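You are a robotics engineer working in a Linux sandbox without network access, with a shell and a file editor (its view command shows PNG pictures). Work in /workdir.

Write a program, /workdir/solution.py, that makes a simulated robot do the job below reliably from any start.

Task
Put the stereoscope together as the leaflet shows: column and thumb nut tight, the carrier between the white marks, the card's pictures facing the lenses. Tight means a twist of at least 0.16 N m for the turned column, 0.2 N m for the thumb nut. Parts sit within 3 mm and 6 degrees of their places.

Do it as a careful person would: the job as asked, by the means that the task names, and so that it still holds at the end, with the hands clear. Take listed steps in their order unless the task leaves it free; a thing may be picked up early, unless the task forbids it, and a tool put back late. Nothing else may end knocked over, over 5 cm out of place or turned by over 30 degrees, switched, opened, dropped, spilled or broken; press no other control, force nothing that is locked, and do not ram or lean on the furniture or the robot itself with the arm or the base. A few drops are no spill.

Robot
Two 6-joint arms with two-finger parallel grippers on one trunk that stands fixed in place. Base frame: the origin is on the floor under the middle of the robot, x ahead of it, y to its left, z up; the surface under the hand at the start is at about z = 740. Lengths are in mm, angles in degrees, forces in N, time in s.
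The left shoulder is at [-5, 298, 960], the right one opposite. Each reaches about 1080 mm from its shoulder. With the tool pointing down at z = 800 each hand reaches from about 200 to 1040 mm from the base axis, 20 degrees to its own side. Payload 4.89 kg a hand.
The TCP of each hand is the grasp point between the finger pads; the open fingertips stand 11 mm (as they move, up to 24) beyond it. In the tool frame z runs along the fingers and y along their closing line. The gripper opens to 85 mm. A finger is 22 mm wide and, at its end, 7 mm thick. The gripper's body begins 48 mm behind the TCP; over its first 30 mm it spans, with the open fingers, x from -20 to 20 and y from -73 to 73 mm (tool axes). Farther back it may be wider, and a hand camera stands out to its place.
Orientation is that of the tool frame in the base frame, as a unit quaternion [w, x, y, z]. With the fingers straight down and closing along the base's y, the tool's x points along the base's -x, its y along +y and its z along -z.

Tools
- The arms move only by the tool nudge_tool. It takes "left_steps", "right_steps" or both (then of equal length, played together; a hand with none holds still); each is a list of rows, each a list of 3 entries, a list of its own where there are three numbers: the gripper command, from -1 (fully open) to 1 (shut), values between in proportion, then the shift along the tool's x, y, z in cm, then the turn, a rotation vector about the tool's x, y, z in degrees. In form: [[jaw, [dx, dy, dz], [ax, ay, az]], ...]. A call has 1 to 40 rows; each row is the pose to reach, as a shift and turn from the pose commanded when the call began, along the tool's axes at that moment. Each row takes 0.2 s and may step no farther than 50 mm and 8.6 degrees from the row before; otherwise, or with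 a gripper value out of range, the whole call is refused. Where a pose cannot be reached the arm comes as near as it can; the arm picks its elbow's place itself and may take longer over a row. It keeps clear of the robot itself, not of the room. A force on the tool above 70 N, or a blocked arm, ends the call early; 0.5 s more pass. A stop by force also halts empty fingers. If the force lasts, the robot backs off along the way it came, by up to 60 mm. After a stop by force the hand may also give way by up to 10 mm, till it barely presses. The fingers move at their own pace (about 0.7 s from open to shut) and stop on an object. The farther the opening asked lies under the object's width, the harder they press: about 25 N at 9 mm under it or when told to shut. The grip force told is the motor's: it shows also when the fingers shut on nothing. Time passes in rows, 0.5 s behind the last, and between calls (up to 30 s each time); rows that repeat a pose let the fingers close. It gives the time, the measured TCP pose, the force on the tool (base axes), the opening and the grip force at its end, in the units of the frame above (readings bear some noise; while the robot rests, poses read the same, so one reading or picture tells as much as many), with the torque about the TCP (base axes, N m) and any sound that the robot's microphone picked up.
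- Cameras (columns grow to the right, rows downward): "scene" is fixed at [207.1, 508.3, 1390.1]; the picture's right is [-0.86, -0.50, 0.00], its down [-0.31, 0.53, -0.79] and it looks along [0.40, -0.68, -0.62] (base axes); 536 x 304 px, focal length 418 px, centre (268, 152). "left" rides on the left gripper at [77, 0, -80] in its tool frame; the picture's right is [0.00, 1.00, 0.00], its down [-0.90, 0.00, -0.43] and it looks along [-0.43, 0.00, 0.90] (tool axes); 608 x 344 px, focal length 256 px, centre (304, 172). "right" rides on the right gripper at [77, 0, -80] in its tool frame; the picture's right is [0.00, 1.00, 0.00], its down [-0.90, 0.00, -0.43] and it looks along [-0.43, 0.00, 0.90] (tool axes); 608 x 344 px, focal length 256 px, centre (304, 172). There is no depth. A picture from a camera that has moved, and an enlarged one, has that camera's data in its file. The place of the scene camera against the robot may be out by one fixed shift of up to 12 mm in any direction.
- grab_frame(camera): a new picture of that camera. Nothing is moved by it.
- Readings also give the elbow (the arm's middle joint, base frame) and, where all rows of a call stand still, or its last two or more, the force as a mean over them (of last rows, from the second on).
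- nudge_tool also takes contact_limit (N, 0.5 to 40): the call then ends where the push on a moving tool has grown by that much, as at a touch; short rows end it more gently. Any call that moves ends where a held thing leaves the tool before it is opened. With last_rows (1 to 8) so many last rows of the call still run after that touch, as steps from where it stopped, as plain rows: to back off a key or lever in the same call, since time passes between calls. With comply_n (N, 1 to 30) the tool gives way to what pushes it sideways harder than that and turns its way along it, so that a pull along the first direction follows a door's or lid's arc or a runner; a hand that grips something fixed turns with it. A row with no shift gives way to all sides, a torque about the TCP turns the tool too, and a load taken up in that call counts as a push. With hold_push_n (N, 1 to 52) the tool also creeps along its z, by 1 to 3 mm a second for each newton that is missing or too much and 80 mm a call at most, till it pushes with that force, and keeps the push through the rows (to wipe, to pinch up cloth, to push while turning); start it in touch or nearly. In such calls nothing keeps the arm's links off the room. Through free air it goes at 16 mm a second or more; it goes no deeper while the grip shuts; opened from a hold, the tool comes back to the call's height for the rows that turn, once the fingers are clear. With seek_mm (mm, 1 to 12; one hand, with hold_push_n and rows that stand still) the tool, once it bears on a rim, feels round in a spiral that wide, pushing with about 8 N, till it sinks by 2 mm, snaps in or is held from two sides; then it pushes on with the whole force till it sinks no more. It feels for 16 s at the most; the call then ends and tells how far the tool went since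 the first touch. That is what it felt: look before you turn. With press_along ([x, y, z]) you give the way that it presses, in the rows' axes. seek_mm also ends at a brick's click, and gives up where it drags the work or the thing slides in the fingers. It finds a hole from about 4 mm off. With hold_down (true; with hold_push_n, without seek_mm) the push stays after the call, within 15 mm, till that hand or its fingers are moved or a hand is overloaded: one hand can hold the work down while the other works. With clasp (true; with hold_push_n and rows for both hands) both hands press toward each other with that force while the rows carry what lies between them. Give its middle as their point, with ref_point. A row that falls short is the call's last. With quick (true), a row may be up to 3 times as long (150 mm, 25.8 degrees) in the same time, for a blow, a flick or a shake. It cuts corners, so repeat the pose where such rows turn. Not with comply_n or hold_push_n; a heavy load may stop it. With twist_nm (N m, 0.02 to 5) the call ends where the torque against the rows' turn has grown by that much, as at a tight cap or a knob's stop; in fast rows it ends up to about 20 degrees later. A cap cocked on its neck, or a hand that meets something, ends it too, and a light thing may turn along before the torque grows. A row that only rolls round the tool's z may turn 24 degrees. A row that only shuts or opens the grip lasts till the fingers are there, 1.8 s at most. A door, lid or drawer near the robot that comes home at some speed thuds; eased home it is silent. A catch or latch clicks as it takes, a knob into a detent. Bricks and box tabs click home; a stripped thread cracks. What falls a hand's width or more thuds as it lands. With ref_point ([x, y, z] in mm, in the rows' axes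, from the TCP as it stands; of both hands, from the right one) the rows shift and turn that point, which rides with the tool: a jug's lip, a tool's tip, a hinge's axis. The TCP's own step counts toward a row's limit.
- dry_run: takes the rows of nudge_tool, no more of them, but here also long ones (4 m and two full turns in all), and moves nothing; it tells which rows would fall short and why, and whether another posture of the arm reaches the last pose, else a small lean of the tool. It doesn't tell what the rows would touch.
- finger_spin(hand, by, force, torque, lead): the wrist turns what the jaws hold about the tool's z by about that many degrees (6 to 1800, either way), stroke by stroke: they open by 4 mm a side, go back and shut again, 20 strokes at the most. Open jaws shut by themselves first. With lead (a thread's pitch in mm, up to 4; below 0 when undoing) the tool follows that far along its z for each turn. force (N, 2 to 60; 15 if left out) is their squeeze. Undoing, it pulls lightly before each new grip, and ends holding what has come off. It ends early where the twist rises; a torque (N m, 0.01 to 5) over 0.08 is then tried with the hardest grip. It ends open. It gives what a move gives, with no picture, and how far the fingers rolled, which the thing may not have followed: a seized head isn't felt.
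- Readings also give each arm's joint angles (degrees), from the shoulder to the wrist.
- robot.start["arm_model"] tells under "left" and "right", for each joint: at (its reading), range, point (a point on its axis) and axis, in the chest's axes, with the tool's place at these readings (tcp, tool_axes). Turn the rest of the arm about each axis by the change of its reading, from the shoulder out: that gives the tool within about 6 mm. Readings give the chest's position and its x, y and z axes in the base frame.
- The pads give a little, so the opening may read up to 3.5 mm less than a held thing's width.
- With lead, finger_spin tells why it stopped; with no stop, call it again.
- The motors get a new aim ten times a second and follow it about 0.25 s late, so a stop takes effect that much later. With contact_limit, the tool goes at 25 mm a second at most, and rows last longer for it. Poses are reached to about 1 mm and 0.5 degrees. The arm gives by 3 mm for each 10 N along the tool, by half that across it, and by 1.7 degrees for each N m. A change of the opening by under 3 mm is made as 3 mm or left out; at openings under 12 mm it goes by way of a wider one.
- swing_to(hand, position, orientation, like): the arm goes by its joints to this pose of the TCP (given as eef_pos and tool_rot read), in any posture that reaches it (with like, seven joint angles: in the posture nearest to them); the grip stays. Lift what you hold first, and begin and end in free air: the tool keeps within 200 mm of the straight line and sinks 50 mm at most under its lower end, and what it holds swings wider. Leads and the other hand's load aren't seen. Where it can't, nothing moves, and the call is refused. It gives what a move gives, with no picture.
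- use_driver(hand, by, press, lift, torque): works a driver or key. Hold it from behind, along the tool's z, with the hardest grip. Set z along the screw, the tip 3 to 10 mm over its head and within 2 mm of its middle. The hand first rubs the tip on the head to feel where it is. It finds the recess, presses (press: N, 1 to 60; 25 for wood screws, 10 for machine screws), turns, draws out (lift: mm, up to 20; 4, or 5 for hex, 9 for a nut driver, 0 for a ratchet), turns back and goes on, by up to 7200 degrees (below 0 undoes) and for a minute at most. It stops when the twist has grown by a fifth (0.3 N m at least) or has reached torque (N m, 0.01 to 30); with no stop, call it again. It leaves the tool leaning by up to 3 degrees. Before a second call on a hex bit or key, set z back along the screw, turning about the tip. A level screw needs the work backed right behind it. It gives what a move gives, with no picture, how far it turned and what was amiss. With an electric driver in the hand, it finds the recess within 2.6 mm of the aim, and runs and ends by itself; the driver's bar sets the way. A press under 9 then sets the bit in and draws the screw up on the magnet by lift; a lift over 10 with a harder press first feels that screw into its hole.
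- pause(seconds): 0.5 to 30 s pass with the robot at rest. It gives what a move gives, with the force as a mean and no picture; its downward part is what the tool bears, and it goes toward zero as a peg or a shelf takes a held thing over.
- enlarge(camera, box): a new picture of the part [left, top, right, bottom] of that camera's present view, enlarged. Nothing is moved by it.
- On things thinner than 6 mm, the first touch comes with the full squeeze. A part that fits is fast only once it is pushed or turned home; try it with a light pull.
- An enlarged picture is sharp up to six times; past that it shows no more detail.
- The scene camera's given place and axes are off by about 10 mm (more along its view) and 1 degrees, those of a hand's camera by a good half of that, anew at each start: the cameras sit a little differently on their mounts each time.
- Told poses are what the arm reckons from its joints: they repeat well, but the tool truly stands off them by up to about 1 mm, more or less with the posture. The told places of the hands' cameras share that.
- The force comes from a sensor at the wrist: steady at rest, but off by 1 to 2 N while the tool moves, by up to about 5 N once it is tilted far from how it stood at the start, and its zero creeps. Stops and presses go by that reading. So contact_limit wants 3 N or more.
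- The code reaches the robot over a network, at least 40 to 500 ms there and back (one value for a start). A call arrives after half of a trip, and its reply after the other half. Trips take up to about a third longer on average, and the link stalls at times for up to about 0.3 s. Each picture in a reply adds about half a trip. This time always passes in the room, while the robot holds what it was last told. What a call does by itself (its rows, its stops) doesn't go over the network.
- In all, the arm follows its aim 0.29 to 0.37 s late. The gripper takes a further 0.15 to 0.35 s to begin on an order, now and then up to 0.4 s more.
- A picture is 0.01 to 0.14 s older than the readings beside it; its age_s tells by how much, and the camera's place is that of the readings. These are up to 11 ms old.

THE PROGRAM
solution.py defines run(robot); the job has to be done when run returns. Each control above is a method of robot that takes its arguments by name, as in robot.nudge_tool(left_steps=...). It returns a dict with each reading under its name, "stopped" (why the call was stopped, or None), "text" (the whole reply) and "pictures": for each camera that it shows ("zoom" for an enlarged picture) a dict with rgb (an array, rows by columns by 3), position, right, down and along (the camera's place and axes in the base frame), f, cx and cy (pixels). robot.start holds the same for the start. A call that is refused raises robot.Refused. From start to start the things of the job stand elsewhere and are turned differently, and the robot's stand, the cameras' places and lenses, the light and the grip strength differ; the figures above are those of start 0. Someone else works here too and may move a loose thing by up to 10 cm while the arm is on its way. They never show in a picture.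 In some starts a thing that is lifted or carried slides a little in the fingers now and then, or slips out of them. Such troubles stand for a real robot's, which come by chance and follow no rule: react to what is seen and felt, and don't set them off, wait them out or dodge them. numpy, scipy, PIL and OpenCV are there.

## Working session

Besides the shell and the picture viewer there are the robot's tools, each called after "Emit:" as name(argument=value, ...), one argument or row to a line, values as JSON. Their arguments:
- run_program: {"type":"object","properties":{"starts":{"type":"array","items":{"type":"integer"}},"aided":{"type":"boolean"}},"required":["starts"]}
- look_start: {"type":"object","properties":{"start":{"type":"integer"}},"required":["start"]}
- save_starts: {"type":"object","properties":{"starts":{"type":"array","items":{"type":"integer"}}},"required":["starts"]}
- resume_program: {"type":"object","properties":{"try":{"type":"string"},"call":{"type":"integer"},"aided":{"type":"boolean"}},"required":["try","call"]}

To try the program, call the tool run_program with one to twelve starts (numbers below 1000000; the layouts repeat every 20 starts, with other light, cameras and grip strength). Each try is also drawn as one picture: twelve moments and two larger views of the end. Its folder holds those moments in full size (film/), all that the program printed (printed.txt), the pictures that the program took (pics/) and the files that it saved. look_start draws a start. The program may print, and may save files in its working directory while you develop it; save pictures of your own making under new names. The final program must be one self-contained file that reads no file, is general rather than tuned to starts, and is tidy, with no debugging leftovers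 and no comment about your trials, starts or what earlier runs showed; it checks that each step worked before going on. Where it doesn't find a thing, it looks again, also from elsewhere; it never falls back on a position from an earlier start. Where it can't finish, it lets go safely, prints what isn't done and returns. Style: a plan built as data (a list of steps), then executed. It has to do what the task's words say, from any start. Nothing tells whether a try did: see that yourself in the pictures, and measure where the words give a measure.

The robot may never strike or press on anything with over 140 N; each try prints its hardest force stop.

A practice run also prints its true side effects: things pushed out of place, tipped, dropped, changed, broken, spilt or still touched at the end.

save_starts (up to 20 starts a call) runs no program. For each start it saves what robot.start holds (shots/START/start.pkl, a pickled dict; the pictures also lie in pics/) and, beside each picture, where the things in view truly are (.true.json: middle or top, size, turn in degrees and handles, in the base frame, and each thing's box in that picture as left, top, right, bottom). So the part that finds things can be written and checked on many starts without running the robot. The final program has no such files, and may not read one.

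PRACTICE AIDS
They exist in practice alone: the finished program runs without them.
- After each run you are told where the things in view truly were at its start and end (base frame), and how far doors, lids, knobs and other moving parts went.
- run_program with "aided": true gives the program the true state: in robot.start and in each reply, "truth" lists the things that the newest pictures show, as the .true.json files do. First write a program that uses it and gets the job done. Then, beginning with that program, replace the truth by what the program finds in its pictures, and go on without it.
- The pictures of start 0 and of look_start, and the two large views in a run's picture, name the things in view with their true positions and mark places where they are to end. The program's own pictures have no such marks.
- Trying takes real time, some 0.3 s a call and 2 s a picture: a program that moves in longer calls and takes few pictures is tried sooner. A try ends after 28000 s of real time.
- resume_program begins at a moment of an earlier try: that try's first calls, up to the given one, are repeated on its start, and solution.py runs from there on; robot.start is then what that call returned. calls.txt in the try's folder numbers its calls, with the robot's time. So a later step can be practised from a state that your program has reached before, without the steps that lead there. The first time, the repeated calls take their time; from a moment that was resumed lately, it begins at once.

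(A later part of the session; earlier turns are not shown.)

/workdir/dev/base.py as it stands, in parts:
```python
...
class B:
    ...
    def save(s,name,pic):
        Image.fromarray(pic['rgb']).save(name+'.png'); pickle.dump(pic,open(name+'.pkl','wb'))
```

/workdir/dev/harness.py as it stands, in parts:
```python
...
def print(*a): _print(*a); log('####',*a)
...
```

```bash
cd /workdir; R=runs/023_start41; grep -v "^    call" $R/log.txt | cut -c1-190 | awk '/===== lens 1/{c++} c>=3' | grep -v "n=8" | head -52; awk '/===== card/{c++} c==1' $R/log.txt | head -30 | cut -c1-260
```

```text
===== lens 1 t 637.8 call 293
  confirm#57 board n=2 0.78 last=0.70 d=[-0.   0.5  0.   0.2  0.3 -0.1] at=[ 608.1 -248.6  872. ] yaw=114.5 tilt=0.4
  examine#58 lens n=1 e=0.90 c=0.53 d=[ 0.9  0.8 -0.  -0.1  0.1  0.1] at=[ 735.6 -397.5  745.8] yaw=170.8 tilt=1.2
  confirm#59 lens n=2 0.90 last=0.88 d=[ 1.1 -0.3 -0.2  0.4 -1.2 -1.7] at=[ 736.6 -398.   745.6] yaw=-10.9 tilt=0.1
  confirm#60 lens n=3 0.92 last=0.87 d=[-0.1  0.3 -0.4  0.4  0.   0.1] at=[ 736.6 -397.7  745.3] yaw=-10.7 tilt=0.4
  take: right (0, 0, 60) reach 11 lean 0 cost 0.60 opening 6.0 share 0.75 
  grip#61 lens share=0.89/0.75 change=[ 0.  -1.3 -0.9 -0.5 -0.1  0. ] seen-grip=[-0.1  0.3 -0.4  0.5  0.1  0. ]
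  confirm#62 board n=3 0.75 last=0.67 d=[ 0.2  0.1  0.   0.1 -0.2  0. ] at=[ 607.9 -248.5  872. ] yaw=114.5 tilt=0.3
  lower: -1.7 [-0.1 -0.9 -1.7 -0.2 -0.1  0.1] 
  examine#63 lens n=1 e=0.90 c=0.63 d=[-0.3  0.3 -0.1  0.   0.  -0. ] at=[ 579.6 -261.7  891.9] yaw=114.5 tilt=0.0
  examine#64 lens n=1 e=0.90 c=0.63 d=[ 0.1 -0.   0.2 -0.3 -0.1 -0.1] at=[ 580.6 -260.9  890.6] yaw=114.5 tilt=0.5
  fits: lens 1 True [-0.3  0.3 -0.1  0.   0.  -0. ] 
===== lens 2 t 700.8 call 319
  confirm#65 board n=2 0.79 last=0.81 d=[ 0.1 -0.1 -0.6  0.3 -0.   0.3] at=[ 607.9 -248.4  871.4] yaw=114.8 tilt=0.3
  examine#66 lens n=1 e=0.81 c=0.47 d=[-1.8 -1.8  0.   0.3  0.1 -1. ] at=[ 718.9 -487.6  744.7] yaw=-10.8 tilt=0.3
  confirm#67 lens n=2 0.87 last=0.90 d=[ 0.   0.   0.3  0.7  0.1 -0.1] at=[ 718.8 -487.6  744.9] yaw=169.1 tilt=0.4
  confirm#68 lens n=3 0.89 last=0.91 d=[-0.1  0.4 -0.1  0.3  0.1 -0.1] at=[ 718.8 -488.   744.9] yaw=169.0 tilt=0.7
  take: right (0, 0, 60) reach 11 lean 24 cost 1.57 opening 6.0 share 0.79 
  grip#69 lens share=0.77/0.79 change=[-0.  0.  0.  0.  0.  0.] seen-grip=[ 0.  -0.8 -0.2 -1.   0.  -0. ]
  confirm#70 board n=3 0.69 last=0.46 d=[ 0.2  0.2 -0.   0.2 -0.1  0. ] at=[ 607.7 -248.3  871.4] yaw=114.8 tilt=0.5
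  lower: -0.9 [ 0.  -0.4 -0.9 -0.3  0.   0.1] 
  examine#71 lens n=1 e=0.92 c=0.58 d=[-0.3 -1.2 -0.1  0.  -0.   0.2] at=[ 637.2 -235.   891.9] yaw=115.1 tilt=0.0
  examine#72 lens n=1 e=0.91 c=0.62 d=[-0.2 -1.2 -2.   0.4 -0.1  0.1] at=[ 637.6 -234.8  889.1] yaw=115.0 tilt=0.2
  fits: lens 2 True [-0.3 -1.2 -0.1  0.  -0.   0.2] 
===== fin t 752.9 call 347
  confirm#73 rail n=2 0.81 last=0.83 d=[ 0.4  0.6  0.2 -0.3  0.   0.1] at=[ 571.7 -171.1  860.2] yaw=115.3 tilt=0.3
  examine#74 fin n=1 e=0.88 c=0.76 d=[ 1.3 -1.6 -0.1 -0.  -0.   0.7] at=[ 747.2 -218.8  739.1] yaw=-92.5 tilt=0.0
  confirm#75 fin n=2 0.86 last=0.82 d=[ 0.2  0.1  0.2  0.   0.  -0.1] at=[ 747.1 -218.6  739.3] yaw=87.4 tilt=0.0
  confirm#76 fin n=3 0.89 last=0.90 d=[ 0.1  0.   0.2  0.   0.  -0. ] at=[ 747.1 -218.5  739.4] yaw=87.4 tilt=0.1
  take: right (0, 0, 46) reach 12 lean 0 cost 0.30 opening 6.0 share 0.89 
  grip#77 fin share=0.89/0.89 change=[ 0.  0.  0. -0.  0. -0.] seen-grip=[ 0.5 -0.  -1.   0.   0.   0. ]
  confirm#78 rail n=3 0.81 last=0.85 d=[-0.2  0.1 -0.4 -0.3 -0.2  0.1] at=[ 571.7 -171.4  859.9] yaw=115.3 tilt=0.6
  lower: -0.6 [ 0.1  0.2 -0.6  0.   0.2 -0.2] 
  examine#79 fin n=1 e=0.76 c=0.42 d=[ 0.   0.4 -0.   0.1 -0.1 -0.1] at=[ 594.7 -219.2  872. ] yaw=-64.7 tilt=0.1
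  examine#80 fin n=1 e=0.77 c=0.40 d=[ 0.   0.1  0.2  0.1 -0.6  0.1] at=[ 594.7 -219.3  871.6] yaw=-64.7 tilt=0.5
  fits: fin True [ 0.   0.4 -0.   0.1 -0.1 -0.1] 
===== carrier t 799.8 call 371
  confirm#81 rail n=2 0.82 last=0.79 d=[-0.1  0.4  0.5 -0.  -0.1 -0.1] at=[ 571.4 -171.7  860.5] yaw=115.2 tilt=0.1
  examine#82 carrier n=1 e=0.82 c=0.32 d=[-0.9 -2.  -0.7  0.   0.   0.1] at=[826.1  79.6 739.4] yaw=-26.8 tilt=0.1
  confirm#83 carrier n=2 0.81 last=0.79 d=[ 0.  -0.3 -0.1 -0.  -0.1 -0. ] at=[826.3  79.9 739.2] yaw=153.2 tilt=0.2
  confirm#84 carrier n=3 0.78 last=0.68 d=[-0.   0.  -0.1 -0.  -0.1  0. ] at=[826.2  79.8 739.1] yaw=153.2 tilt=0.2
  take: right (0, 42, 19) reach 4.5 lean 0 cost 0.75 opening 21.9 share 0.83 
  grip#85 carrier share=0.87/0.83 change=[-0. -0.  0.  0. -0. -0.] seen-grip=[ 0.1  0.2 -0.5 -0.3  0.1  0.2]
  confirm#86 rail n=3 0.77 last=0.86 d=[-0.1  0.2 -0.8 -0.1  0.2 -0.1] at=[ 571.3 -171.8  859.8] yaw=115.1 tilt=0.2
  lower: -0.4 [-0.3 -0.  -0.4 -0.1  0.1 -0.1] 
  examine#87 carrier n=1 e=0.85 c=0.38 d=[ 0.5 -0.1 -0.5 -0.  -0.3 -0.1] at=[528.8 -80.8 859.5] yaw=115.0 tilt=0.3
  examine#88 carrier n=1 e=0.86 c=0.39 d=[ 0.8 -1.7 -2.1 -0.6 -0.5  0.1] at=[530.2 -80.1 857.5] yaw=115.0 tilt=0.8
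  fits: carrier True [ 0.5 -0.1 -0.5 -0.  -0.3 -0.1] 
===== card t 839.1 call 395
  confirm#89 carrier n=2 0.76 last=0.67 d=[ 0.1 -0.  -0.8  0.1 -0.2  0. ] at=[528.7 -80.6 859.2] yaw=115.0 tilt=0.3
  examine#90 card n=1 e=0.85 c=0.47 d=[-1.9 -2.5  0.1  0.4 -0.1 -0.6] at=[ 792.1 -456.   746.2] yaw=-11.1 tilt=3.2
  confirm#91 card n=2 0.83 last=0.74 d=[ 0.2  0.1  0.1 -0.  -0.1 -0. ] at=[ 792.3 -455.9  746.3] yaw=-11.1 tilt=3.1
===== card t 839.1 call 395
    call396 t=841.2 r  {'quick': True} pos=[517.4, -83.6, 996.6] F=[0.0, -0.2, 0.0] T=-0.01 o=36.0  
    call398 t=845.0 r  {'quick': True} pos=[542.2, -77.0, 996.6] F=[-0.2, -0.2, 0.0] T=0.0 o=36.0  
  confirm#89 carrier n=2 0.76 last=0.67 d=[ 0.1 -0.  -0.8  0.1 -0.2  0. ] at=[528.7 -80.6 859.2] yaw=115.0 tilt=0.3
    call400 t=850.4 r  {'quick': True} pos=[796.9, -436.8, 899.8] F=[1.1, -0.8, 1.1] T=-0.01 o=36.0  
  examine#90 card n=1 e=0.85 c=0.47 d=[-1.9 -2.5  0.1  0.4 -0.1 -0.6] at=[ 792.1 -456.   746.2] yaw=-11.1 tilt=3.2
    call402 t=854.4 r  {'quick': True} pos=[806.9, -417.9, 906.7] F=[0.9, -0.6, 0.7] T=-0.01 o=36.0  
    call403 t=855.9 r  {'quick': True} pos=[808.5, -414.8, 907.1] F=[0.9, -0.9, 0.7] T=-0.01 o=36.0  
    call404 t=857.3 r  {} pos=[808.5, -414.8, 907.1] F=[0.8, -0.8, 0.7] T=-0.01 o=16.0  
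  confirm#91 card n=2 0.83 last=0.74 d=[ 0.2  0.1  0.1 -0.  -0.1 -0. ] at=[ 792.3 -455.9  746.3] yaw=-11.1 tilt=3.1
    call406 t=862.1 r  {'contact_limit': 5} pos=[802.3, -427.0, 838.6] F=[1.3, -0.7, 1.2] T=0.0 o=16.0  
  confirm#92 card n=3 0.77 last=0.60 d=[ 0.1 -0.1  0.1 -0.1 -0.1 -0. ] at=[ 792.4 -456.1  746.3] yaw=-11.1 tilt=3.0
    call408 t=863.7 r  {} pos=[802.4, -426.9, 838.6] F=[1.0, -0.8, 1.3] T=0.02 o=2.0  
  take: right (0, 30, 78) reach 10 lean 12 cost 1.45 opening 2.0 share 0.72 
    call410 t=866.2 r  {} pos=[802.6, -427.2, 886.4] F=[0.8, -0.4, -2.2] T=-0.01 o=2.0  
    call411 t=873.4 r  {'quick': False} pos=[549.4, -94.2, 1053.0] F=[-0.2, 0.3, -2.0] T=0.0 o=2.0  
  grip#93 card share=0.81/0.72 change=[-0.4 -0.3  0.3 -1.4  0.1 -0.2] seen-grip=[ 1.2 -0.3  0.2 -0.8 -0.7  0.4]
    call413 t=875.3 r  {'quick': False} pos=[501.2, -93.7, 1023.9] F=[0.0, 0.4, -2.1] T=-0.01 o=2.0  
  confirm#94 carrier n=3 0.51 last=0.02 d=[ 0. -0.  0.  0. -0. -0.] at=[528.7 -80.6 859.2] yaw=115.0 tilt=0.3
#### card: the carrier is not where it was
    call415 t=877.6 r  {} pos=[500.9, -93.5, 1062.6] F=[0.0, 0.4, -2.5] T=-0.04 o=2.0  
    call416 t=884.0 r  {'quick': False} pos=[837.9, -393.6, 899.5] F=[1.0, -0.3, 0.9] T=0.0 o=2.0  ['heard: thud']
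  grip#95 card share=0.71/0.72 change=[-1.3  0.8 -0.2  1.   0.8 -0.1] seen-grip=[ 1.2 -0.3  0.2 -0.8 -0.7  0.4]
    call418 t=885.9 r  {'quick': False} pos=[802.4, -427.7, 868.6] F=[1.2, -0.4, 0.8] T=-0.02 o=2.0  
    call419 t=887.9 r  {'contact_limit': 8} pos=[802.5, -427.8, 851.5] F=[0.9, -0.9, 0.6] T=0.0 o=2.0  
    call420 t=889.4 r  {} pos=[802.5, -427.8, 851.6] F=[0.9, -0.6, 0.5] T=0.0 o=2.0  
    call421 t=890.9 r  {} pos=[802.4, -427.6, 851.4] F=[1.3, -0.5, 0.6] T=0.0 o=2.0  
    call422 t=893.4 r  {'contact_limit': 3.5} pos=[802.5, -427.7, 842.8] F=[1.0, -0.7, 1.5] T=-0.01 o=2.0 stopped in row 10 (right hand): the force on the tool changed by as much as was asked; the commanded pose now lies on the row's line, as far along as the 
  lower: 4.3 [-0.5 -0.2  4.3 -0.4  0.3 -0.2] 
    call423 t=910.8 r  {'hold_push_n': 6, 'seek_mm': 3} pos=[801.4, -425.2, 837.6] F=[1.0, -2.8, 6.4] T=0.04 o=2.0  
```

```bash
cd /workdir; R=runs/023_start41; cat > dev/m.py <<'EOF'
import sys
from PIL import Image
R=sys.argv[1]; ims=[Image.open(f'{R}/fit{int(n):03d}.jpg' if n.isdigit() else f'{R}/{n}').convert('RGB').resize((608,344)) for n in sys.argv[2:]]
c=2 if len(ims)>1 else 1
M=Image.new('RGB',(608*c,344*((len(ims)+c-1)//c)))
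for i,im in enumerate(ims): M.paste(im,(608*(i%c),344*(i//c)))
M.save('/workdir/dev/t.png')
EOF
python3 dev/m.py $R 45 46 47 48 50 52; awk '/===== lens 1/{c++} c==1' $R/log.txt | grep -A32 "take:" | cut -c1-330
```

```text
  take: right (0, 0, 60) reach 4 lean 12 cost 1.08 opening 6.0 share 0.84 
    call212 t=454.0 r  {} pos=[736.9, -395.3, 891.6] F=[0.9, -0.6, 0.0] T=0.0 o=6.0  
    call213 t=458.6 r  {'quick': False} pos=[618.0, -224.1, 1069.6] F=[1.1, -1.0, 0.3] T=-0.03 o=6.0  
  grip#47 lens share=0.87/0.84 change=[-0.   1.  -0.2  1.3  0.  -0. ] seen-grip=[-0.4 -1.7 -0.7 -1.2  0.3  0. ]
    call215 t=460.4 r  {'quick': False} pos=[581.5, -259.9, 1039.8] F=[1.2, -0.8, 0.3] T=-0.01 o=6.0  
  confirm#48 board n=3 0.80 last=0.74 d=[ 0.1 -0.3 -0.1 -0.2 -0.1 -0. ] at=[ 607.8 -247.8  871.5] yaw=114.8 tilt=0.3
    call217 t=462.4 r  {'contact_limit': 8} pos=[582.6, -259.7, 1028.3] F=[1.3, -0.9, 0.0] T=-0.01 o=6.0  
    call218 t=464.6 r  {'contact_limit': 3.5} pos=[582.4, -259.5, 1024.1] F=[0.6, -0.4, 1.3] T=0.01 o=6.0 stopped in row 8 (right hand): the force on the tool changed by as much as was asked; the commanded pose now lies on the row's line, as far along as the tool got 
  lower: 52.2 [-0.2 -0.1 52.2  0.   0.2 -0.2] 
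    call219 t=481.9 r  {'hold_push_n': 6, 'seek_mm': 3} pos=[585.0, -259.1, 1024.0] F=[-0.7, -0.6, 7.1] T=0.01 o=6.0  
  feel: 52.1 [-0.4 -2.3 52.1  0.3 -0.1 -0.8] 
    call220 t=483.3 r  {} pos=[585.5, -259.0, 1039.7] F=[0.5, -0.7, -0.1] T=0.0 o=6.0  
    call221 t=485.0 r  {'quick': False} pos=[617.2, -224.9, 1069.6] F=[0.5, -0.8, 0.4] T=-0.02 o=6.0  
  grip#49 lens share=0.84/0.84 change=[-0.  0.  0. -0.  0. -0.] seen-grip=[-0.4 -1.7 -0.7 -1.2  0.3  0. ]
    call223 t=486.8 r  {'quick': False} pos=[582.2, -259.3, 1040.0] F=[1.0, -0.7, 0.4] T=0.0 o=6.0  
  confirm#50 board n=4 0.76 last=0.59 d=[ 0.  -0.1 -0.1 -0.1 -0.  -0. ] at=[ 607.9 -247.8  871.4] yaw=114.7 tilt=0.3
    call225 t=488.8 r  {'contact_limit': 8} pos=[582.5, -259.4, 1028.5] F=[1.1, -0.6, 0.8] T=0.01 o=6.0  
    call226 t=490.4 r  {} pos=[582.4, -259.6, 1028.6] F=[0.8, -0.8, 0.3] T=-0.01 o=6.0  
    call227 t=492.3 r  {'contact_limit': 3.5} pos=[582.7, -259.8, 1023.7] F=[0.5, -0.8, 1.6] T=0.0 o=6.0 stopped in row 7 (right hand): the force on the tool changed by as much as was asked; the commanded pose now lies on the row's line, as far along as the tool got 
  lower: 51.8 [-0.1  0.  51.8  0.2 -0.2  0. ] 
    call228 t=509.6 r  {'hold_push_n': 6, 'seek_mm': 3} pos=[585.3, -259.4, 1023.7] F=[-1.6, -0.8, 7.8] T=0.01 o=6.0  
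  feel: 51.8 [-1.4 -2.6 51.8  0.1  0.2 -0.7] 
    call229 t=511.2 r  {} pos=[585.4, -259.6, 1040.1] F=[1.0, -0.8, -0.4] T=-0.02 o=6.0  
    call230 t=512.8 r  {'quick': False} pos=[618.1, -224.2, 1069.3] F=[0.9, -1.0, 0.3] T=0.0 o=6.0  
  grip#51 lens share=0.81/0.84 change=[-0.  0.  0. -0.  0. -0.] seen-grip=[-0.4 -1.7 -0.7 -1.2  0.3  0. ]
    call232 t=514.7 r  {'quick': False} pos=[581.7, -259.6, 1039.7] F=[1.3, -0.3, 0.2] T=0.01 o=6.0  
  confirm#52 board n=5 0.76 last=0.74 d=[ 0.1 -0.1 -0.  -0.  -0.1 -0. ] at=[ 607.9 -247.7  871.3] yaw=114.7 tilt=0.4
    call234 t=516.8 r  {'contact_limit': 8} pos=[582.9, -259.2, 1028.5] F=[0.9, -0.7, 0.4] T=-0.01 o=6.0  
    call235 t=518.4 r  {} pos=[582.6, -259.2, 1028.7] F=[0.9, -0.7, 0.7] T=-0.01 o=6.0  
    call236 t=520.1 r  {'contact_limit': 3.5} pos=[582.8, -259.4, 1026.4] F=[0.7, -1.1, 2.4] T=0.0 o=6.0 stopped in row 6 (right hand): the force on the tool changed by as much as was asked; the commanded pose now lies on the row's line, as far along as the tool got 
  lower: 54.4 [-0.  -0.5 54.4 -0.  -0.   0.2] 
    call237 t=537.5 r  {'hold_push_n': 6, 'seek_mm': 3} pos=[585.6, -258.8, 1026.3] F=[-0.9, -0.7, 5.4] T=0.0 o=6.0  
  feel: 54.4 [-0.9 -3.1 54.4  0.1  0.1 -0.8] 
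```

View /workdir/dev/t.png

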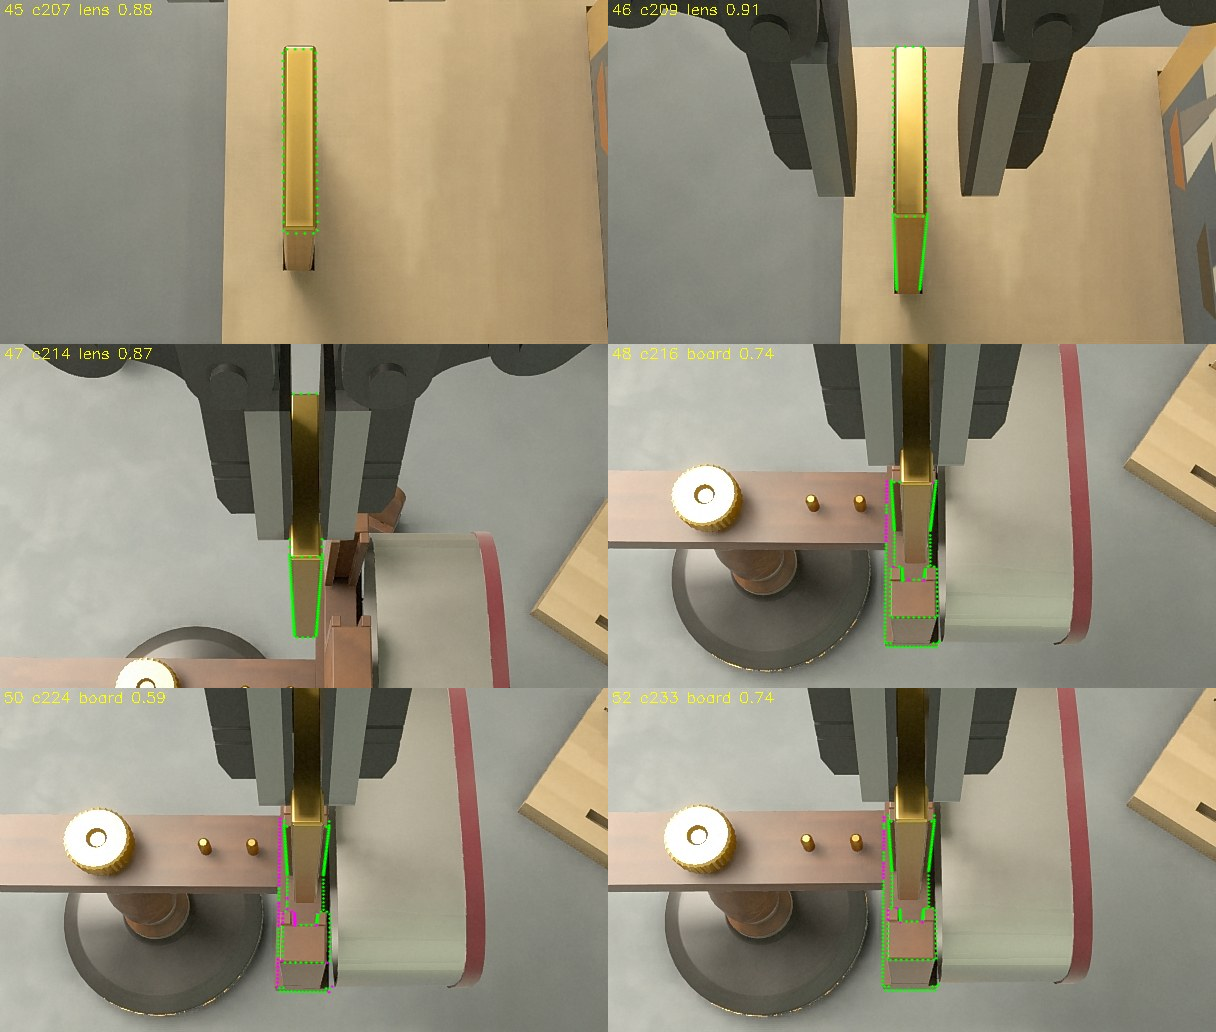

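```bash
cd /workdir; R=runs/023_start41; awk '/===== nut/{c++} c==1' $R/log.txt | head -72 | cut -c1-200 | sed -n 8,72p; grep -B1 -A1 "take:" $R/log.txt | grep -o "F=\[[^]]*\]\|take.*lean" | paste - - -; python3 dev/m.py $R 20 21
```

```text
    call95 t=220.8 r  {} pos=[532.3, -302.0, 835.7] F=[0.5, 0.0, 0.7] T=0.01 o=40.5  
  confirm#19 nut n=2 0.85 last=0.86 d=[ 0.8  0.8  1.5  0.   0.  -0.9] at=[ 533.1 -301.7  740.2] yaw=-16.9 tilt=0.0
    call97 t=225.5 r  {'contact_limit': 5} pos=[533.4, -301.8, 767.8] F=[0.3, -0.2, 0.7] T=0.01 o=40.5  
  confirm#20 nut n=3 0.88 last=0.89 d=[-0.1  0.   0.1 -0.   0.  -1.1] at=[ 533.  -301.7  740.3] yaw=-18.0 tilt=0.0
    call99 t=227.2 r  {} pos=[533.4, -301.8, 767.8] F=[0.3, -0.4, 0.7] T=0.01 o=26.4  
  take: right (0, 0, 9) reach 5.5 lean 0 cost 0.19 opening 26.4 share 0.90 
  rolls: (-160, 160) 
    call101 t=229.2 r  {} pos=[533.7, -301.7, 797.7] F=[0.2, -0.1, -0.4] T=-0.01 o=26.4  
    call102 t=235.1 r  {'quick': False} pos=[535.7, -162.3, 945.5] F=[0.3, -0.4, -0.4] T=0.0 o=26.4  
    call103 t=237.0 r  {'quick': False} pos=[536.2, -135.6, 959.3] F=[0.3, -0.1, -0.2] T=0.01 o=26.4  
  grip#21 nut share=0.90/0.90 change=[ 0.6  0.  -3.2  0.  -0.9  0. ] seen-grip=[ 1.4 -0.  -1.6 -0.  -1.1 -0. ]
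    call105 t=238.9 r  {'quick': False} pos=[570.9, -171.2, 932.8] F=[0.1, 0.0, 0.4] T=0.02 o=26.4  
  confirm#22 foot n=3 0.86 last=0.88 d=[-0.  -0.3  0.2  0.   0.   0.2] at=[ 571.4 -171.4  740.6] yaw=-11.1 tilt=0.2
    call107 t=240.9 r  {'contact_limit': 8} pos=[571.7, -171.0, 916.9] F=[0.4, -0.2, -0.2] T=0.01 o=26.4  
    call108 t=243.6 r  {'contact_limit': 3.5} pos=[571.4, -171.6, 909.8] F=[0.2, -0.3, 0.9] T=0.02 o=26.4 stopped in row 9 (right hand): the force on the tool changed by as much as was asked; the comm
  lower: 7.1 [0.  0.4 7.1 0.1 0.1 0.1] 
    call109 t=247.4 r  {'hold_push_n': 6, 'twist_nm': 0.14} pos=[571.7, -171.9, 908.1] F=[-3.1, -1.7, 3.5] T=0.04 o=26.4  
    call110 t=251.9 r  {} pos=[572.1, -171.4, 909.0] F=[0.7, -0.1, 0.3] T=0.02 o=35.5  
    call111 t=253.7 r  {} pos=[571.8, -171.6, 906.5] F=[0.4, 0.0, 2.8] T=0.02 o=26.4  
    call112 t=257.4 r  {'hold_push_n': 6, 'twist_nm': 0.14} pos=[571.7, -171.7, 905.3] F=[-0.6, -0.5, 5.9] T=0.05 o=26.4  
    call113 t=262.0 r  {} pos=[571.9, -171.6, 906.6] F=[0.6, -0.3, 0.2] T=0.02 o=35.5  
    call114 t=263.8 r  {} pos=[571.9, -171.5, 904.8] F=[0.7, 0.5, 1.2] T=0.01 o=26.9  
    call115 t=267.6 r  {'hold_push_n': 6, 'twist_nm': 0.14} pos=[571.9, -171.5, 903.5] F=[-0.3, 0.0, 4.6] T=0.03 o=26.9  
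    call116 t=271.9 r  {} pos=[571.7, -171.5, 903.6] F=[0.6, 0.0, 0.1] T=0.01 o=35.5  
    call117 t=273.1 r  {} pos=[571.7, -171.6, 903.7] F=[0.5, -0.7, 0.3] T=0.0 o=26.9  
    call118 t=276.8 r  {'hold_push_n': 6, 'twist_nm': 0.14} pos=[571.8, -171.5, 902.8] F=[0.0, -0.3, 5.4] T=0.04 o=26.9  
    call119 t=281.4 r  {} pos=[571.8, -172.3, 902.8] F=[0.2, -0.4, 0.7] T=0.01 o=35.5  
    call120 t=283.2 r  {} pos=[571.8, -171.7, 903.1] F=[1.1, -1.5, 1.0] T=0.0 o=26.9  
    call121 t=286.9 r  {'hold_push_n': 6, 'twist_nm': 0.14} pos=[571.7, -171.5, 901.8] F=[-0.3, -0.8, 5.4] T=0.03 o=26.9  
    call122 t=291.5 r  {} pos=[571.0, -171.5, 902.8] F=[0.7, 0.0, 0.1] T=0.0 o=36.0  
    call123 t=293.3 r  {} pos=[571.7, -171.4, 901.0] F=[0.0, -0.7, 1.2] T=0.02 o=26.9  
    call124 t=299.1 r  {'hold_push_n': 6, 'twist_nm': 0.14} pos=[571.7, -171.6, 899.6] F=[-0.4, -0.9, 5.4] T=0.03 o=26.9  
    call125 t=303.8 r  {} pos=[571.7, -171.5, 900.4] F=[0.5, -0.1, 0.3] T=0.01 o=35.5  
    call126 t=305.3 r  {} pos=[571.7, -171.4, 900.5] F=[0.5, -0.2, 0.6] T=0.01 o=26.9  
    call127 t=311.0 r  {'hold_push_n': 6, 'twist_nm': 0.14} pos=[572.0, -171.3, 899.4] F=[-0.5, -0.8, 4.8] T=0.03 o=26.9  
    call128 t=315.6 r  {} pos=[571.9, -171.3, 899.4] F=[0.4, -0.2, 0.1] T=0.01 o=36.0  
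    call129 t=317.4 r  {} pos=[572.1, -171.5, 899.6] F=[-0.2, 2.5, 0.3] T=-0.01 o=26.9  
    call130 t=320.1 r  {'hold_push_n': 6, 'twist_nm': 0.14} pos=[571.8, -171.7, 898.9] F=[0.1, 0.1, -0.1] T=-0.21 o=26.9 stopped in row 11 (right hand): the torque grew by the amount asked; the comman
    call131 t=321.3 r  {'hold_push_n': 5} pos=[571.9, -171.5, 898.9] F=[-1.1, -0.6, 6.9] T=0.29 o=26.9  
    call132 t=322.4 r  {'hold_push_n': 5} pos=[571.8, -171.4, 898.9] F=[-1.1, -0.8, 5.3] T=0.29 o=26.9  
    call133 t=323.6 r  {'hold_push_n': 5} pos=[572.0, -171.2, 898.8] F=[-0.1, -0.1, 4.3] T=0.25 o=26.9  
    call134 t=324.7 r  {'hold_push_n': 5} pos=[572.1, -171.2, 898.6] F=[0.2, -0.2, 2.7] T=0.23 o=26.9  
    call135 t=325.8 r  {'hold_push_n': 5} pos=[572.0, -171.3, 898.2] F=[0.3, 0.0, 3.1] T=0.2 o=26.9  
    call136 t=327.2 r  {} pos=[572.7, -172.1, 897.3] F=[0.3, 0.0, 0.5] T=0.01 o=40.5  
    call137 t=329.1 r  {} pos=[573.0, -173.1, 968.6] F=[0.6, -0.1, 0.1] T=0.0 o=40.5  
  examine#23 nut n=1 e=0.89 c=0.29 d=[-0.2 -0.2 -0.2 -0.   0.  -0.5] at=[ 572.  -171.1  871.8] yaw=171.9 tilt=0.0
  examine#24 nut n=1 e=0.90 c=0.30 d=[-0.8 -1.4 -1.7 -1.   0.6  0. ] at=[ 572.7 -170.4  870.3] yaw=172.5 tilt=1.2
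    call139 t=332.9 r  {'quick': True} pos=[572.1, -158.9, 989.9] F=[0.6, -0.5, 0.1] T=0.01 o=40.5  
    call141 t=335.4 r  {'quick': True} pos=[560.1, -164.7, 989.0] F=[0.5, -0.6, 0.1] T=0.02 o=40.5  
  examine#25 nut n=2 e=0.87 c=0.54 d=[-0.4  0.3  0.3  0.   0.1 -0.1] at=[ 572.1 -171.6  872.3] yaw=172.3 tilt=0.1
  examine#26 nut n=2 e=0.86 c=0.53 d=[-0.5 -0.1  0.3  0.4  0.8  0. ] at=[ 572.3 -171.7  872.3] yaw=172.5 tilt=0.9
  fits: nut True [-0.4  0.3  0.3  0.   0.1 -0. ] 
    call143 t=337.7 r  {'quick': True} pos=[557.9, -144.5, 995.0] F=[0.3, -0.5, 0.2] T=0.01 o=40.5  
    call145 t=341.3 r  {'quick': True} pos=[576.0, -175.4, 995.1] F=[0.3, -0.2, 0.4] T=0.01 o=40.5  
    call146 t=342.9 r  {'quick': True} pos=[579.3, -180.7, 995.0] F=[0.6, 0.0, -0.1] T=0.01 o=40.5  
  follow_rail: at=[ 571.6 -171.5  860.3] yaw=114.7 tilt=0.3 
===== hood t 342.9 call 147
    call148 t=346.3 r  {'quick': True} pos=[621.8, -278.4, 981.3] F=[0.2, -0.1, 0.5] T=0.01 o=40.5  
    call150 t=349.7 r  {'quick': True} pos=[610.6, -257.6, 981.5] F=[0.5, -0.3, 0.1] T=0.01 o=40.5  
    call151 t=351.3 r  {'quick': True} pos=[608.8, -254.3, 981.4] F=[0.3, -0.5, 0.5] T=0.02 o=40.5  
  confirm#27 rail n=2 0.81 last=0.80 d=[ 0.5 -0.1  0.4  0.  -0.1 -0.1] at=[ 571.5 -171.   860.4] yaw=114.5 tilt=0.1
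    call153 t=355.1 r  {'quick': True} pos=[574.3, 192.7, 881.2] F=[0.5, -0.4, 0.1] T=0.0 o=40.5  
  examine#28 hood n=1 e=0.67 c=0.82 d=[-1.4  0.2  0.2 -0.  -0.   0.1] at=[573.2 178.3 739.6] yaw=109.2 tilt=0.2
    call155 t=358.1 r  {'quick': True} pos=[573.9, 177.9, 877.0] F=[0.5, 0.1, 0.5] T=0.0 o=40.5  
    call156 t=359.5 r  {} pos=[573.8, 177.9, 877.0] F=[0.5, 0.1, 0.4] T=0.0 o=61.5  
F=[0.0, -0.2, 0.4]	take: right (0, 0, 75) reach 18 lean	F=[0.4, -0.3, 0.8]
take: right (12, 0, 8) reach 5.5 lean	F=[0.4, 0.3, -0.5]	F=[0.3, -0.4, 0.7]
take: right (0, 0, 9) reach 5.5 lean	F=[-0.1, -0.7, 3.1]	take: right (0, 0, 60) reach 14 lean
F=[0.5, -0.2, -0.3]	F=[0.7, 0.0, 0.5]	take: right (0, 0, 69) reach 5 lean
F=[0.3, -0.1, -0.1]	F=[1.3, -0.6, 0.8]	take: right (0, 0, 60) reach 4 lean
F=[0.9, -0.6, 0.0]	F=[0.3, -0.4, 0.6]	take: right (0, 0, 60) reach 11 lean
F=[0.3, -0.6, 0.0]	F=[2.0, -0.8, 0.8]	take: right (0, 0, 60) reach 11 lean
F=[2.4, -1.2, 0.3]	F=[0.0, 0.3, 0.5]	take: right (0, 0, 46) reach 12 lean
F=[0.8, -0.5, 0.1]	F=[0.4, 0.1, 0.8]	take: right (0, 42, 19) reach 4.5 lean
F=[0.3, -0.4, -0.4]	F=[1.0, -0.8, 1.3]	take: right (0, 30, 78) reach 10 lean
F=[0.8, -0.4, -2.2]		
```

View /workdir/dev/t.png

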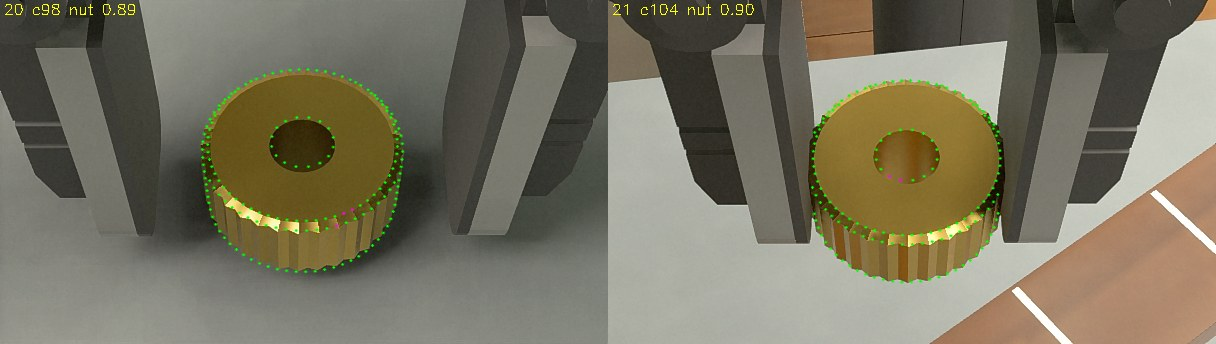

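```bash
cd /workdir; python3 -c "
import json
for t in json.load(open('dev/truth1.json')): print({k:v for k,v in t.items() if k not in('box','handles')})
"; R=runs/023_start41;  awk '/===== board/{c++} c==1' $R/log.txt | grep -A10 "take:" | cut -c1-160; python3 dev/m.py $R 39 40 41 43
```

```text
{'name': 'iron foot', 'centre': [572.0, -172.0, 759.0], 'size': [120.0, 120.0, 38.0], 'yaw': -26.0, 'tilt': 0, 'foot_top_z': [740.0, 778.0]}
{'name': 'slide rail', 'centre': [912.0, -205.0, 751.0], 'size': [300.0, 32.0, 22.0], 'yaw': -90.0, 'tilt': 0, 'foot_top_z': [740.0, 762.0]}
{'name': 'eye hood', 'centre': [574.0, 179.0, 771.0], 'size': [47.0, 122.0, 62.0], 'yaw': 109.0, 'tilt': 0, 'foot_top_z': [740.0, 802.0]}
{'name': 'lens board', 'centre': [798.0, -88.0, 777.0], 'size': [21.0, 120.0, 74.0], 'yaw': -51.0, 'tilt': 0, 'foot_top_z': [740.0, 814.0]}
{'name': 'framed lens', 'centre': [737.0, -399.0, 779.0], 'size': [6.0, 34.0, 66.0], 'yaw': -11.0, 'tilt': 0, 'foot_top_z': [746.0, 812.0]}
{'name': 'framed lens', 'centre': [719.0, -487.0, 779.0], 'size': [6.0, 34.0, 66.0], 'yaw': -11.0, 'tilt': 0, 'foot_top_z': [746.0, 812.0]}
{'name': 'dividing fin', 'centre': [748.0, -218.0, 770.0], 'size': [38.0, 18.0, 60.0], 'yaw': 87.0, 'tilt': 0, 'foot_top_z': [740.0, 800.0]}
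{'name': 'card carrier', 'centre': [827.0, 80.0, 769.0], 'size': [38.0, 192.0, 58.0], 'yaw': -27.0, 'tilt': 0, 'foot_top_z': [740.0, 798.0]}
{'name': 'stereo card', 'centre': [797.0, -457.0, 790.0], 'size': [2.0, 178.0, 89.0], 'yaw': -11.0, 'tilt': 0, 'foot_top_z': [746.0, 835.0]}
{'name': 'turned column', 'centre': [632.0, -306.0, 799.0], 'size': [37.0, 37.0, 118.0], 'yaw': -74.0, 'tilt': 0, 'foot_top_z': [740.0, 858.0]}
{'name': 'thumb nut', 'centre': [534.0, -302.0, 747.0], 'size': [27.0, 27.0, 14.0], 'yaw': -98.0, 'tilt': 0, 'foot_top_z': [740.0, 754.0]}
{'name': 'new wheel', 'centre': [655.0, 325.0, 764.0], 'size': [60.0, 60.0, 25.0], 'yaw': -90.0, 'tilt': 0, 'foot_top_z': [752.0, 777.0]}
{'name': 'peg board', 'centre': [730.0, 325.0, 752.0], 'size': [90.0, 210.0, 24.0], 'yaw': -90.0, 'tilt': 0, 'foot_top_z': [740.0, 764.0]}
{'name': 'corroded wheel', 'centre': [805.0, 325.0, 764.0], 'size': [60.0, 60.0, 25.0], 'yaw': -90.0, 'tilt': 0, 'foot_top_z': [752.0, 777.0]}
{'name': 'slotted holder', 'centre': [763.0, -450.0, 748.0], 'size': [196.0, 104.0, 16.0], 'yaw': -101.0, 'tilt': 0, 'foot_top_z': [740.0, 756.0]}
{'name': 'leaflet', 'centre': [1050.0, -244.0, 873.0], 'size': [420.0, 193.0, 265.0], 'yaw': -91.0, 'tilt': 0, 'foot_top_z': [740.0, 1005.0]}
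  take: right (0, 0, 69) reach 5 lean 0 cost 0.15 opening 13.9 share 0.80 
    call187 t=409.7 r  {} pos=[797.2, -88.2, 856.9] F=[0.3, -0.1, -0.1] T=0.0 o=13.9  
    call188 t=413.4 r  {'quick': False} pos=[607.5, -248.5, 990.3] F=[0.9, 0.2, -0.1] T=0.01 o=13.9  
  grip#39 board share=0.81/0.80 change=[ 0. -0.  0. -0. -0. -0.] seen-grip=[ 0.2 -0.8 -0.6 -0.5 -0.2 -0.1]
  confirm#40 rail n=3 0.82 last=0.80 d=[-0.1  0.  -0.1 -0.1 -0.   0. ] at=[ 571.7 -171.3  859.9] yaw=114.6 tilt=0.3
    call191 t=416.4 r  {'contact_limit': 8} pos=[607.7, -247.9, 972.8] F=[0.2, 0.0, 0.1] T=0.02 o=13.9  
    call192 t=418.0 r  {} pos=[607.9, -248.7, 972.6] F=[0.2, -0.6, -0.1] T=0.01 o=13.9  
    call193 t=421.4 r  {'contact_limit': 3.5} pos=[607.1, -248.9, 959.6] F=[0.2, -0.4, 1.2] T=0.02 o=13.9 stopped in row 14 (right hand): the force on the tool 
  lower: -0.4 [-0.2 -0.4 -0.4 -0.3 -0.1  0.1] 
    call194 t=422.7 r  {} pos=[607.1, -248.9, 959.5] F=[0.2, -0.5, 0.4] T=0.02 o=28.1  
    call195 t=424.7 r  {} pos=[607.1, -248.8, 1028.9] F=[0.4, -0.3, 0.4] T=0.0 o=28.1  
--
  take: right (0, 0, 60) reach 4 lean 12 cost 1.08 opening 6.0 share 0.84 
    call212 t=454.0 r  {} pos=[736.9, -395.3, 891.6] F=[0.9, -0.6, 0.0] T=0.0 o=6.0  
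    call213 t=458.6 r  {'quick': False} pos=[618.0, -224.1, 1069.6] F=[1.1, -1.0, 0.3] T=-0.03 o=6.0  
  grip#47 lens share=0.87/0.84 change=[-0.   1.  -0.2  1.3  0.  -0. ] seen-grip=[-0.4 -1.7 -0.7 -1.2  0.3  0. ]
    call215 t=460.4 r  {'quick': False} pos=[581.5, -259.9, 1039.8] F=[1.2, -0.8, 0.3] T=-0.01 o=6.0  
  confirm#48 board n=3 0.80 last=0.74 d=[ 0.1 -0.3 -0.1 -0.2 -0.1 -0. ] at=[ 607.8 -247.8  871.5] yaw=114.8 tilt=0.3
    call217 t=462.4 r  {'contact_limit': 8} pos=[582.6, -259.7, 1028.3] F=[1.3, -0.9, 0.0] T=-0.01 o=6.0  
    call218 t=464.6 r  {'contact_limit': 3.5} pos=[582.4, -259.5, 1024.1] F=[0.6, -0.4, 1.3] T=0.01 o=6.0 stopped in row 8 (right hand): the force on the tool c
  lower: 52.2 [-0.2 -0.1 52.2  0.   0.2 -0.2] 
    call219 t=481.9 r  {'hold_push_n': 6, 'seek_mm': 3} pos=[585.0, -259.1, 1024.0] F=[-0.7, -0.6, 7.1] T=0.01 o=6.0  
  feel: 52.1 [-0.4 -2.3 52.1  0.3 -0.1 -0.8] 
--
  take: right (0, 0, 60) reach 11 lean 0 cost 0.60 opening 6.0 share 0.75 
    call309 t=678.3 r  {} pos=[736.7, -397.8, 886.6] F=[0.3, -0.6, 0.0] T=-0.01 o=6.0  
    call310 t=684.5 r  {'quick': False} pos=[579.7, -211.2, 1063.4] F=[0.6, -0.4, 0.3] T=0.01 o=6.0  
  grip#61 lens share=0.89/0.75 change=[ 0.  -1.3 -0.9 -0.5 -0.1  0. ] seen-grip=[-0.1  0.3 -0.4  0.5  0.1  0. ]
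    call312 t=686.3 r  {'quick': False} pos=[578.9, -261.8, 1034.5] F=[0.3, -0.2, 0.1] T=0.01 o=6.0  
  confirm#62 board n=3 0.75 last=0.67 d=[ 0.2  0.1  0.   0.1 -0.2  0. ] at=[ 607.9 -248.5  872. ] yaw=114.5 tilt=0.3
    call314 t=688.4 r  {'contact_limit': 8} pos=[578.5, -261.8, 1023.5] F=[0.5, 0.0, 0.6] T=0.01 o=6.0  
    call315 t=689.9 r  {} pos=[578.7, -261.6, 1023.1] F=[0.5, -0.2, 0.6] T=0.02 o=6.0  
    call316 t=697.5 r  {'contact_limit': 3.5} pos=[579.5, -261.6, 964.9] F=[0.2, -0.8, 1.4] T=0.01 o=6.0 stopped in row 34 (right hand): the force on the tool c
  lower: -1.7 [-0.1 -0.9 -1.7 -0.2 -0.1  0.1] 
    call317 t=698.8 r  {} pos=[579.5, -261.6, 964.9] F=[0.0, -0.9, 0.9] T=0.01 o=20.1  
--
  take: right (0, 0, 60) reach 11 lean 24 cost 1.57 opening 6.0 share 0.79 
    call336 t=730.6 r  {} pos=[719.7, -482.0, 885.6] F=[2.4, -1.2, 0.3] T=-0.1 o=6.0  
    call337 t=735.3 r  {'quick': False} pos=[641.9, -182.7, 1062.7] F=[1.7, -1.7, 0.8] T=-0.1 o=6.0  
  grip#69 lens share=0.77/0.79 change=[-0.  0.  0.  0.  0.  0.] seen-grip=[ 0.  -0.8 -0.2 -1.   0.  -0. ]
    call339 t=737.1 r  {'quick': False} pos=[641.7, -232.8, 1032.1] F=[1.4, -1.5, 0.7] T=-0.06 o=6.0  
  confirm#70 board n=3 0.69 last=0.46 d=[ 0.2  0.2 -0.   0.2 -0.1  0. ] at=[ 607.7 -248.3  871.4] yaw=114.8 tilt=0.5
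    call341 t=739.0 r  {'contact_limit': 8} pos=[642.0, -233.1, 1020.7] F=[1.8, -0.7, 0.8] T=-0.04 o=6.0  
    call342 t=740.5 r  {} pos=[640.8, -233.1, 1021.4] F=[1.7, -0.9, 0.9] T=-0.06 o=6.0  
    call343 t=742.1 r  {} pos=[640.9, -232.8, 1021.0] F=[2.1, -1.1, 0.5] T=-0.07 o=6.0  
    call344 t=749.6 r  {'contact_limit': 3.5} pos=[641.0, -232.9, 963.6] F=[1.7, -1.0, 1.9] T=-0.05 o=6.0 stopped in row 34 (right hand): the force on the tool 
  lower: -0.9 [ 0.  -0.4 -0.9 -0.3  0.   0.1] 
--
  take: right (0, 0, 46) reach 12 lean 0 cost 0.30 opening 6.0 share 0.89 
    call362 t=778.4 r  {} pos=[747.0, -218.0, 827.9] F=[0.8, -0.5, 0.1] T=-0.01 o=6.0  
    call363 t=787.5 r  {'quick': False} pos=[523.4, -289.7, 990.3] F=[0.1, -0.3, 0.9] T=0.01 o=6.0  
  grip#77 fin share=0.89/0.89 change=[ 0.  0.  0. -0.  0. -0.] seen-grip=[ 0.5 -0.  -1.   0.   0.   0. ]
    call365 t=790.7 r  {'quick': False} pos=[594.9, -219.5, 960.6] F=[0.3, -0.1, 0.7] T=0.01 o=6.0  
  confirm#78 rail n=3 0.81 last=0.85 d=[-0.2  0.1 -0.4 -0.3 -0.2  0.1] at=[ 571.7 -171.4  859.9] yaw=115.3 tilt=0.6
    call367 t=793.0 r  {'contact_limit': 8} pos=[594.4, -219.7, 942.7] F=[0.0, 0.1, 0.7] T=0.01 o=6.0  
    call368 t=796.5 r  {'contact_limit': 3.5} pos=[594.7, -219.7, 929.8] F=[0.4, -0.1, 1.3] T=0.02 o=6.0 stopped in row 14 (right hand): the force on the tool c
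  lower: -0.6 [ 0.1  0.2 -0.6  0.   0.2 -0.2] 
    call369 t=797.9 r  {} pos=[594.7, -219.7, 929.8] F=[0.7, -0.4, 0.5] T=0.02 o=20.1  
    call370 t=799.8 r  {} pos=[594.5, -219.5, 999.5] F=[0.2, -0.3, 0.6] T=0.0 o=20.1  
--
  take: right (0, 42, 19) reach 4.5 lean 0 cost 0.75 opening 21.9 share 0.83 
    call386 t=824.1 r  {} pos=[807.0, 42.6, 808.9] F=[0.3, -0.4, -0.4] T=0.0 o=21.9  
    call387 t=828.5 r  {'quick': False} pos=[490.5, -97.9, 927.9] F=[0.6, -0.1, -0.3] T=0.0 o=21.9  
  grip#85 carrier share=0.87/0.83 change=[-0. -0.  0.  0. -0. -0.] seen-grip=[ 0.1  0.2 -0.5 -0.3  0.1  0.2]
    call389 t=830.2 r  {'quick': False} pos=[490.6, -99.0, 928.9] F=[0.1, -0.1, -0.6] T=0.0 o=21.9  
  confirm#86 rail n=3 0.77 last=0.86 d=[-0.1  0.2 -0.8 -0.1  0.2 -0.1] at=[ 571.3 -171.8  859.8] yaw=115.1 tilt=0.2
    call391 t=832.2 r  {'contact_limit': 8} pos=[490.6, -99.0, 913.8] F=[0.3, -0.2, -0.2] T=0.02 o=21.9  
    call392 t=835.7 r  {'contact_limit': 3.5} pos=[490.9, -99.1, 898.7] F=[0.3, -0.3, 1.6] T=0.01 o=21.9 stopped in row 14 (right hand): the force on the tool c
  lower: -0.4 [-0.3 -0.  -0.4 -0.1  0.1 -0.1] 
    call393 t=837.2 r  {} pos=[490.9, -99.1, 898.7] F=[0.3, -0.2, 1.1] T=0.01 o=36.0  
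    call394 t=839.1 r  {} pos=[491.1, -98.8, 968.4] F=[0.4, 0.1, 0.2] T=-0.02 o=36.0  
--
  take: right (0, 30, 78) reach 10 lean 12 cost 1.45 opening 2.0 share 0.72 
    call410 t=866.2 r  {} pos=[802.6, -427.2, 886.4] F=[0.8, -0.4, -2.2] T=-0.01 o=2.0  
    call411 t=873.4 r  {'quick': False} pos=[549.4, -94.2, 1053.0] F=[-0.2, 0.3, -2.0] T=0.0 o=2.0  
  grip#93 card share=0.81/0.72 change=[-0.4 -0.3  0.3 -1.4  0.1 -0.2] seen-grip=[ 1.2 -0.3  0.2 -0.8 -0.7  0.4]
    call413 t=875.3 r  {'quick': False} pos=[501.2, -93.7, 1023.9] F=[0.0, 0.4, -2.1] T=-0.01 o=2.0  
  confirm#94 carrier n=3 0.51 last=0.02 d=[ 0. -0.  0.  0. -0. -0.] at=[528.7 -80.6 859.2] yaw=115.0 tilt=0.3
#### card: the carrier is not where it was
    call415 t=877.6 r  {} pos=[500.9, -93.5, 1062.6] F=[0.0, 0.4, -2.5] T=-0.04 o=2.0  
    call416 t=884.0 r  {'quick': False} pos=[837.9, -393.6, 899.5] F=[1.0, -0.3, 0.9] T=0.0 o=2.0  ['heard: thud']
  grip#95 card share=0.71/0.72 change=[-1.3  0.8 -0.2  1.   0.8 -0.1] seen-grip=[ 1.2 -0.3  0.2 -0.8 -0.7  0.4]
    call418 t=885.9 r  {'quick': False} pos=[802.4, -427.7, 868.6] F=[1.2, -0.4, 0.8] T=-0.02 o=2.0  
```

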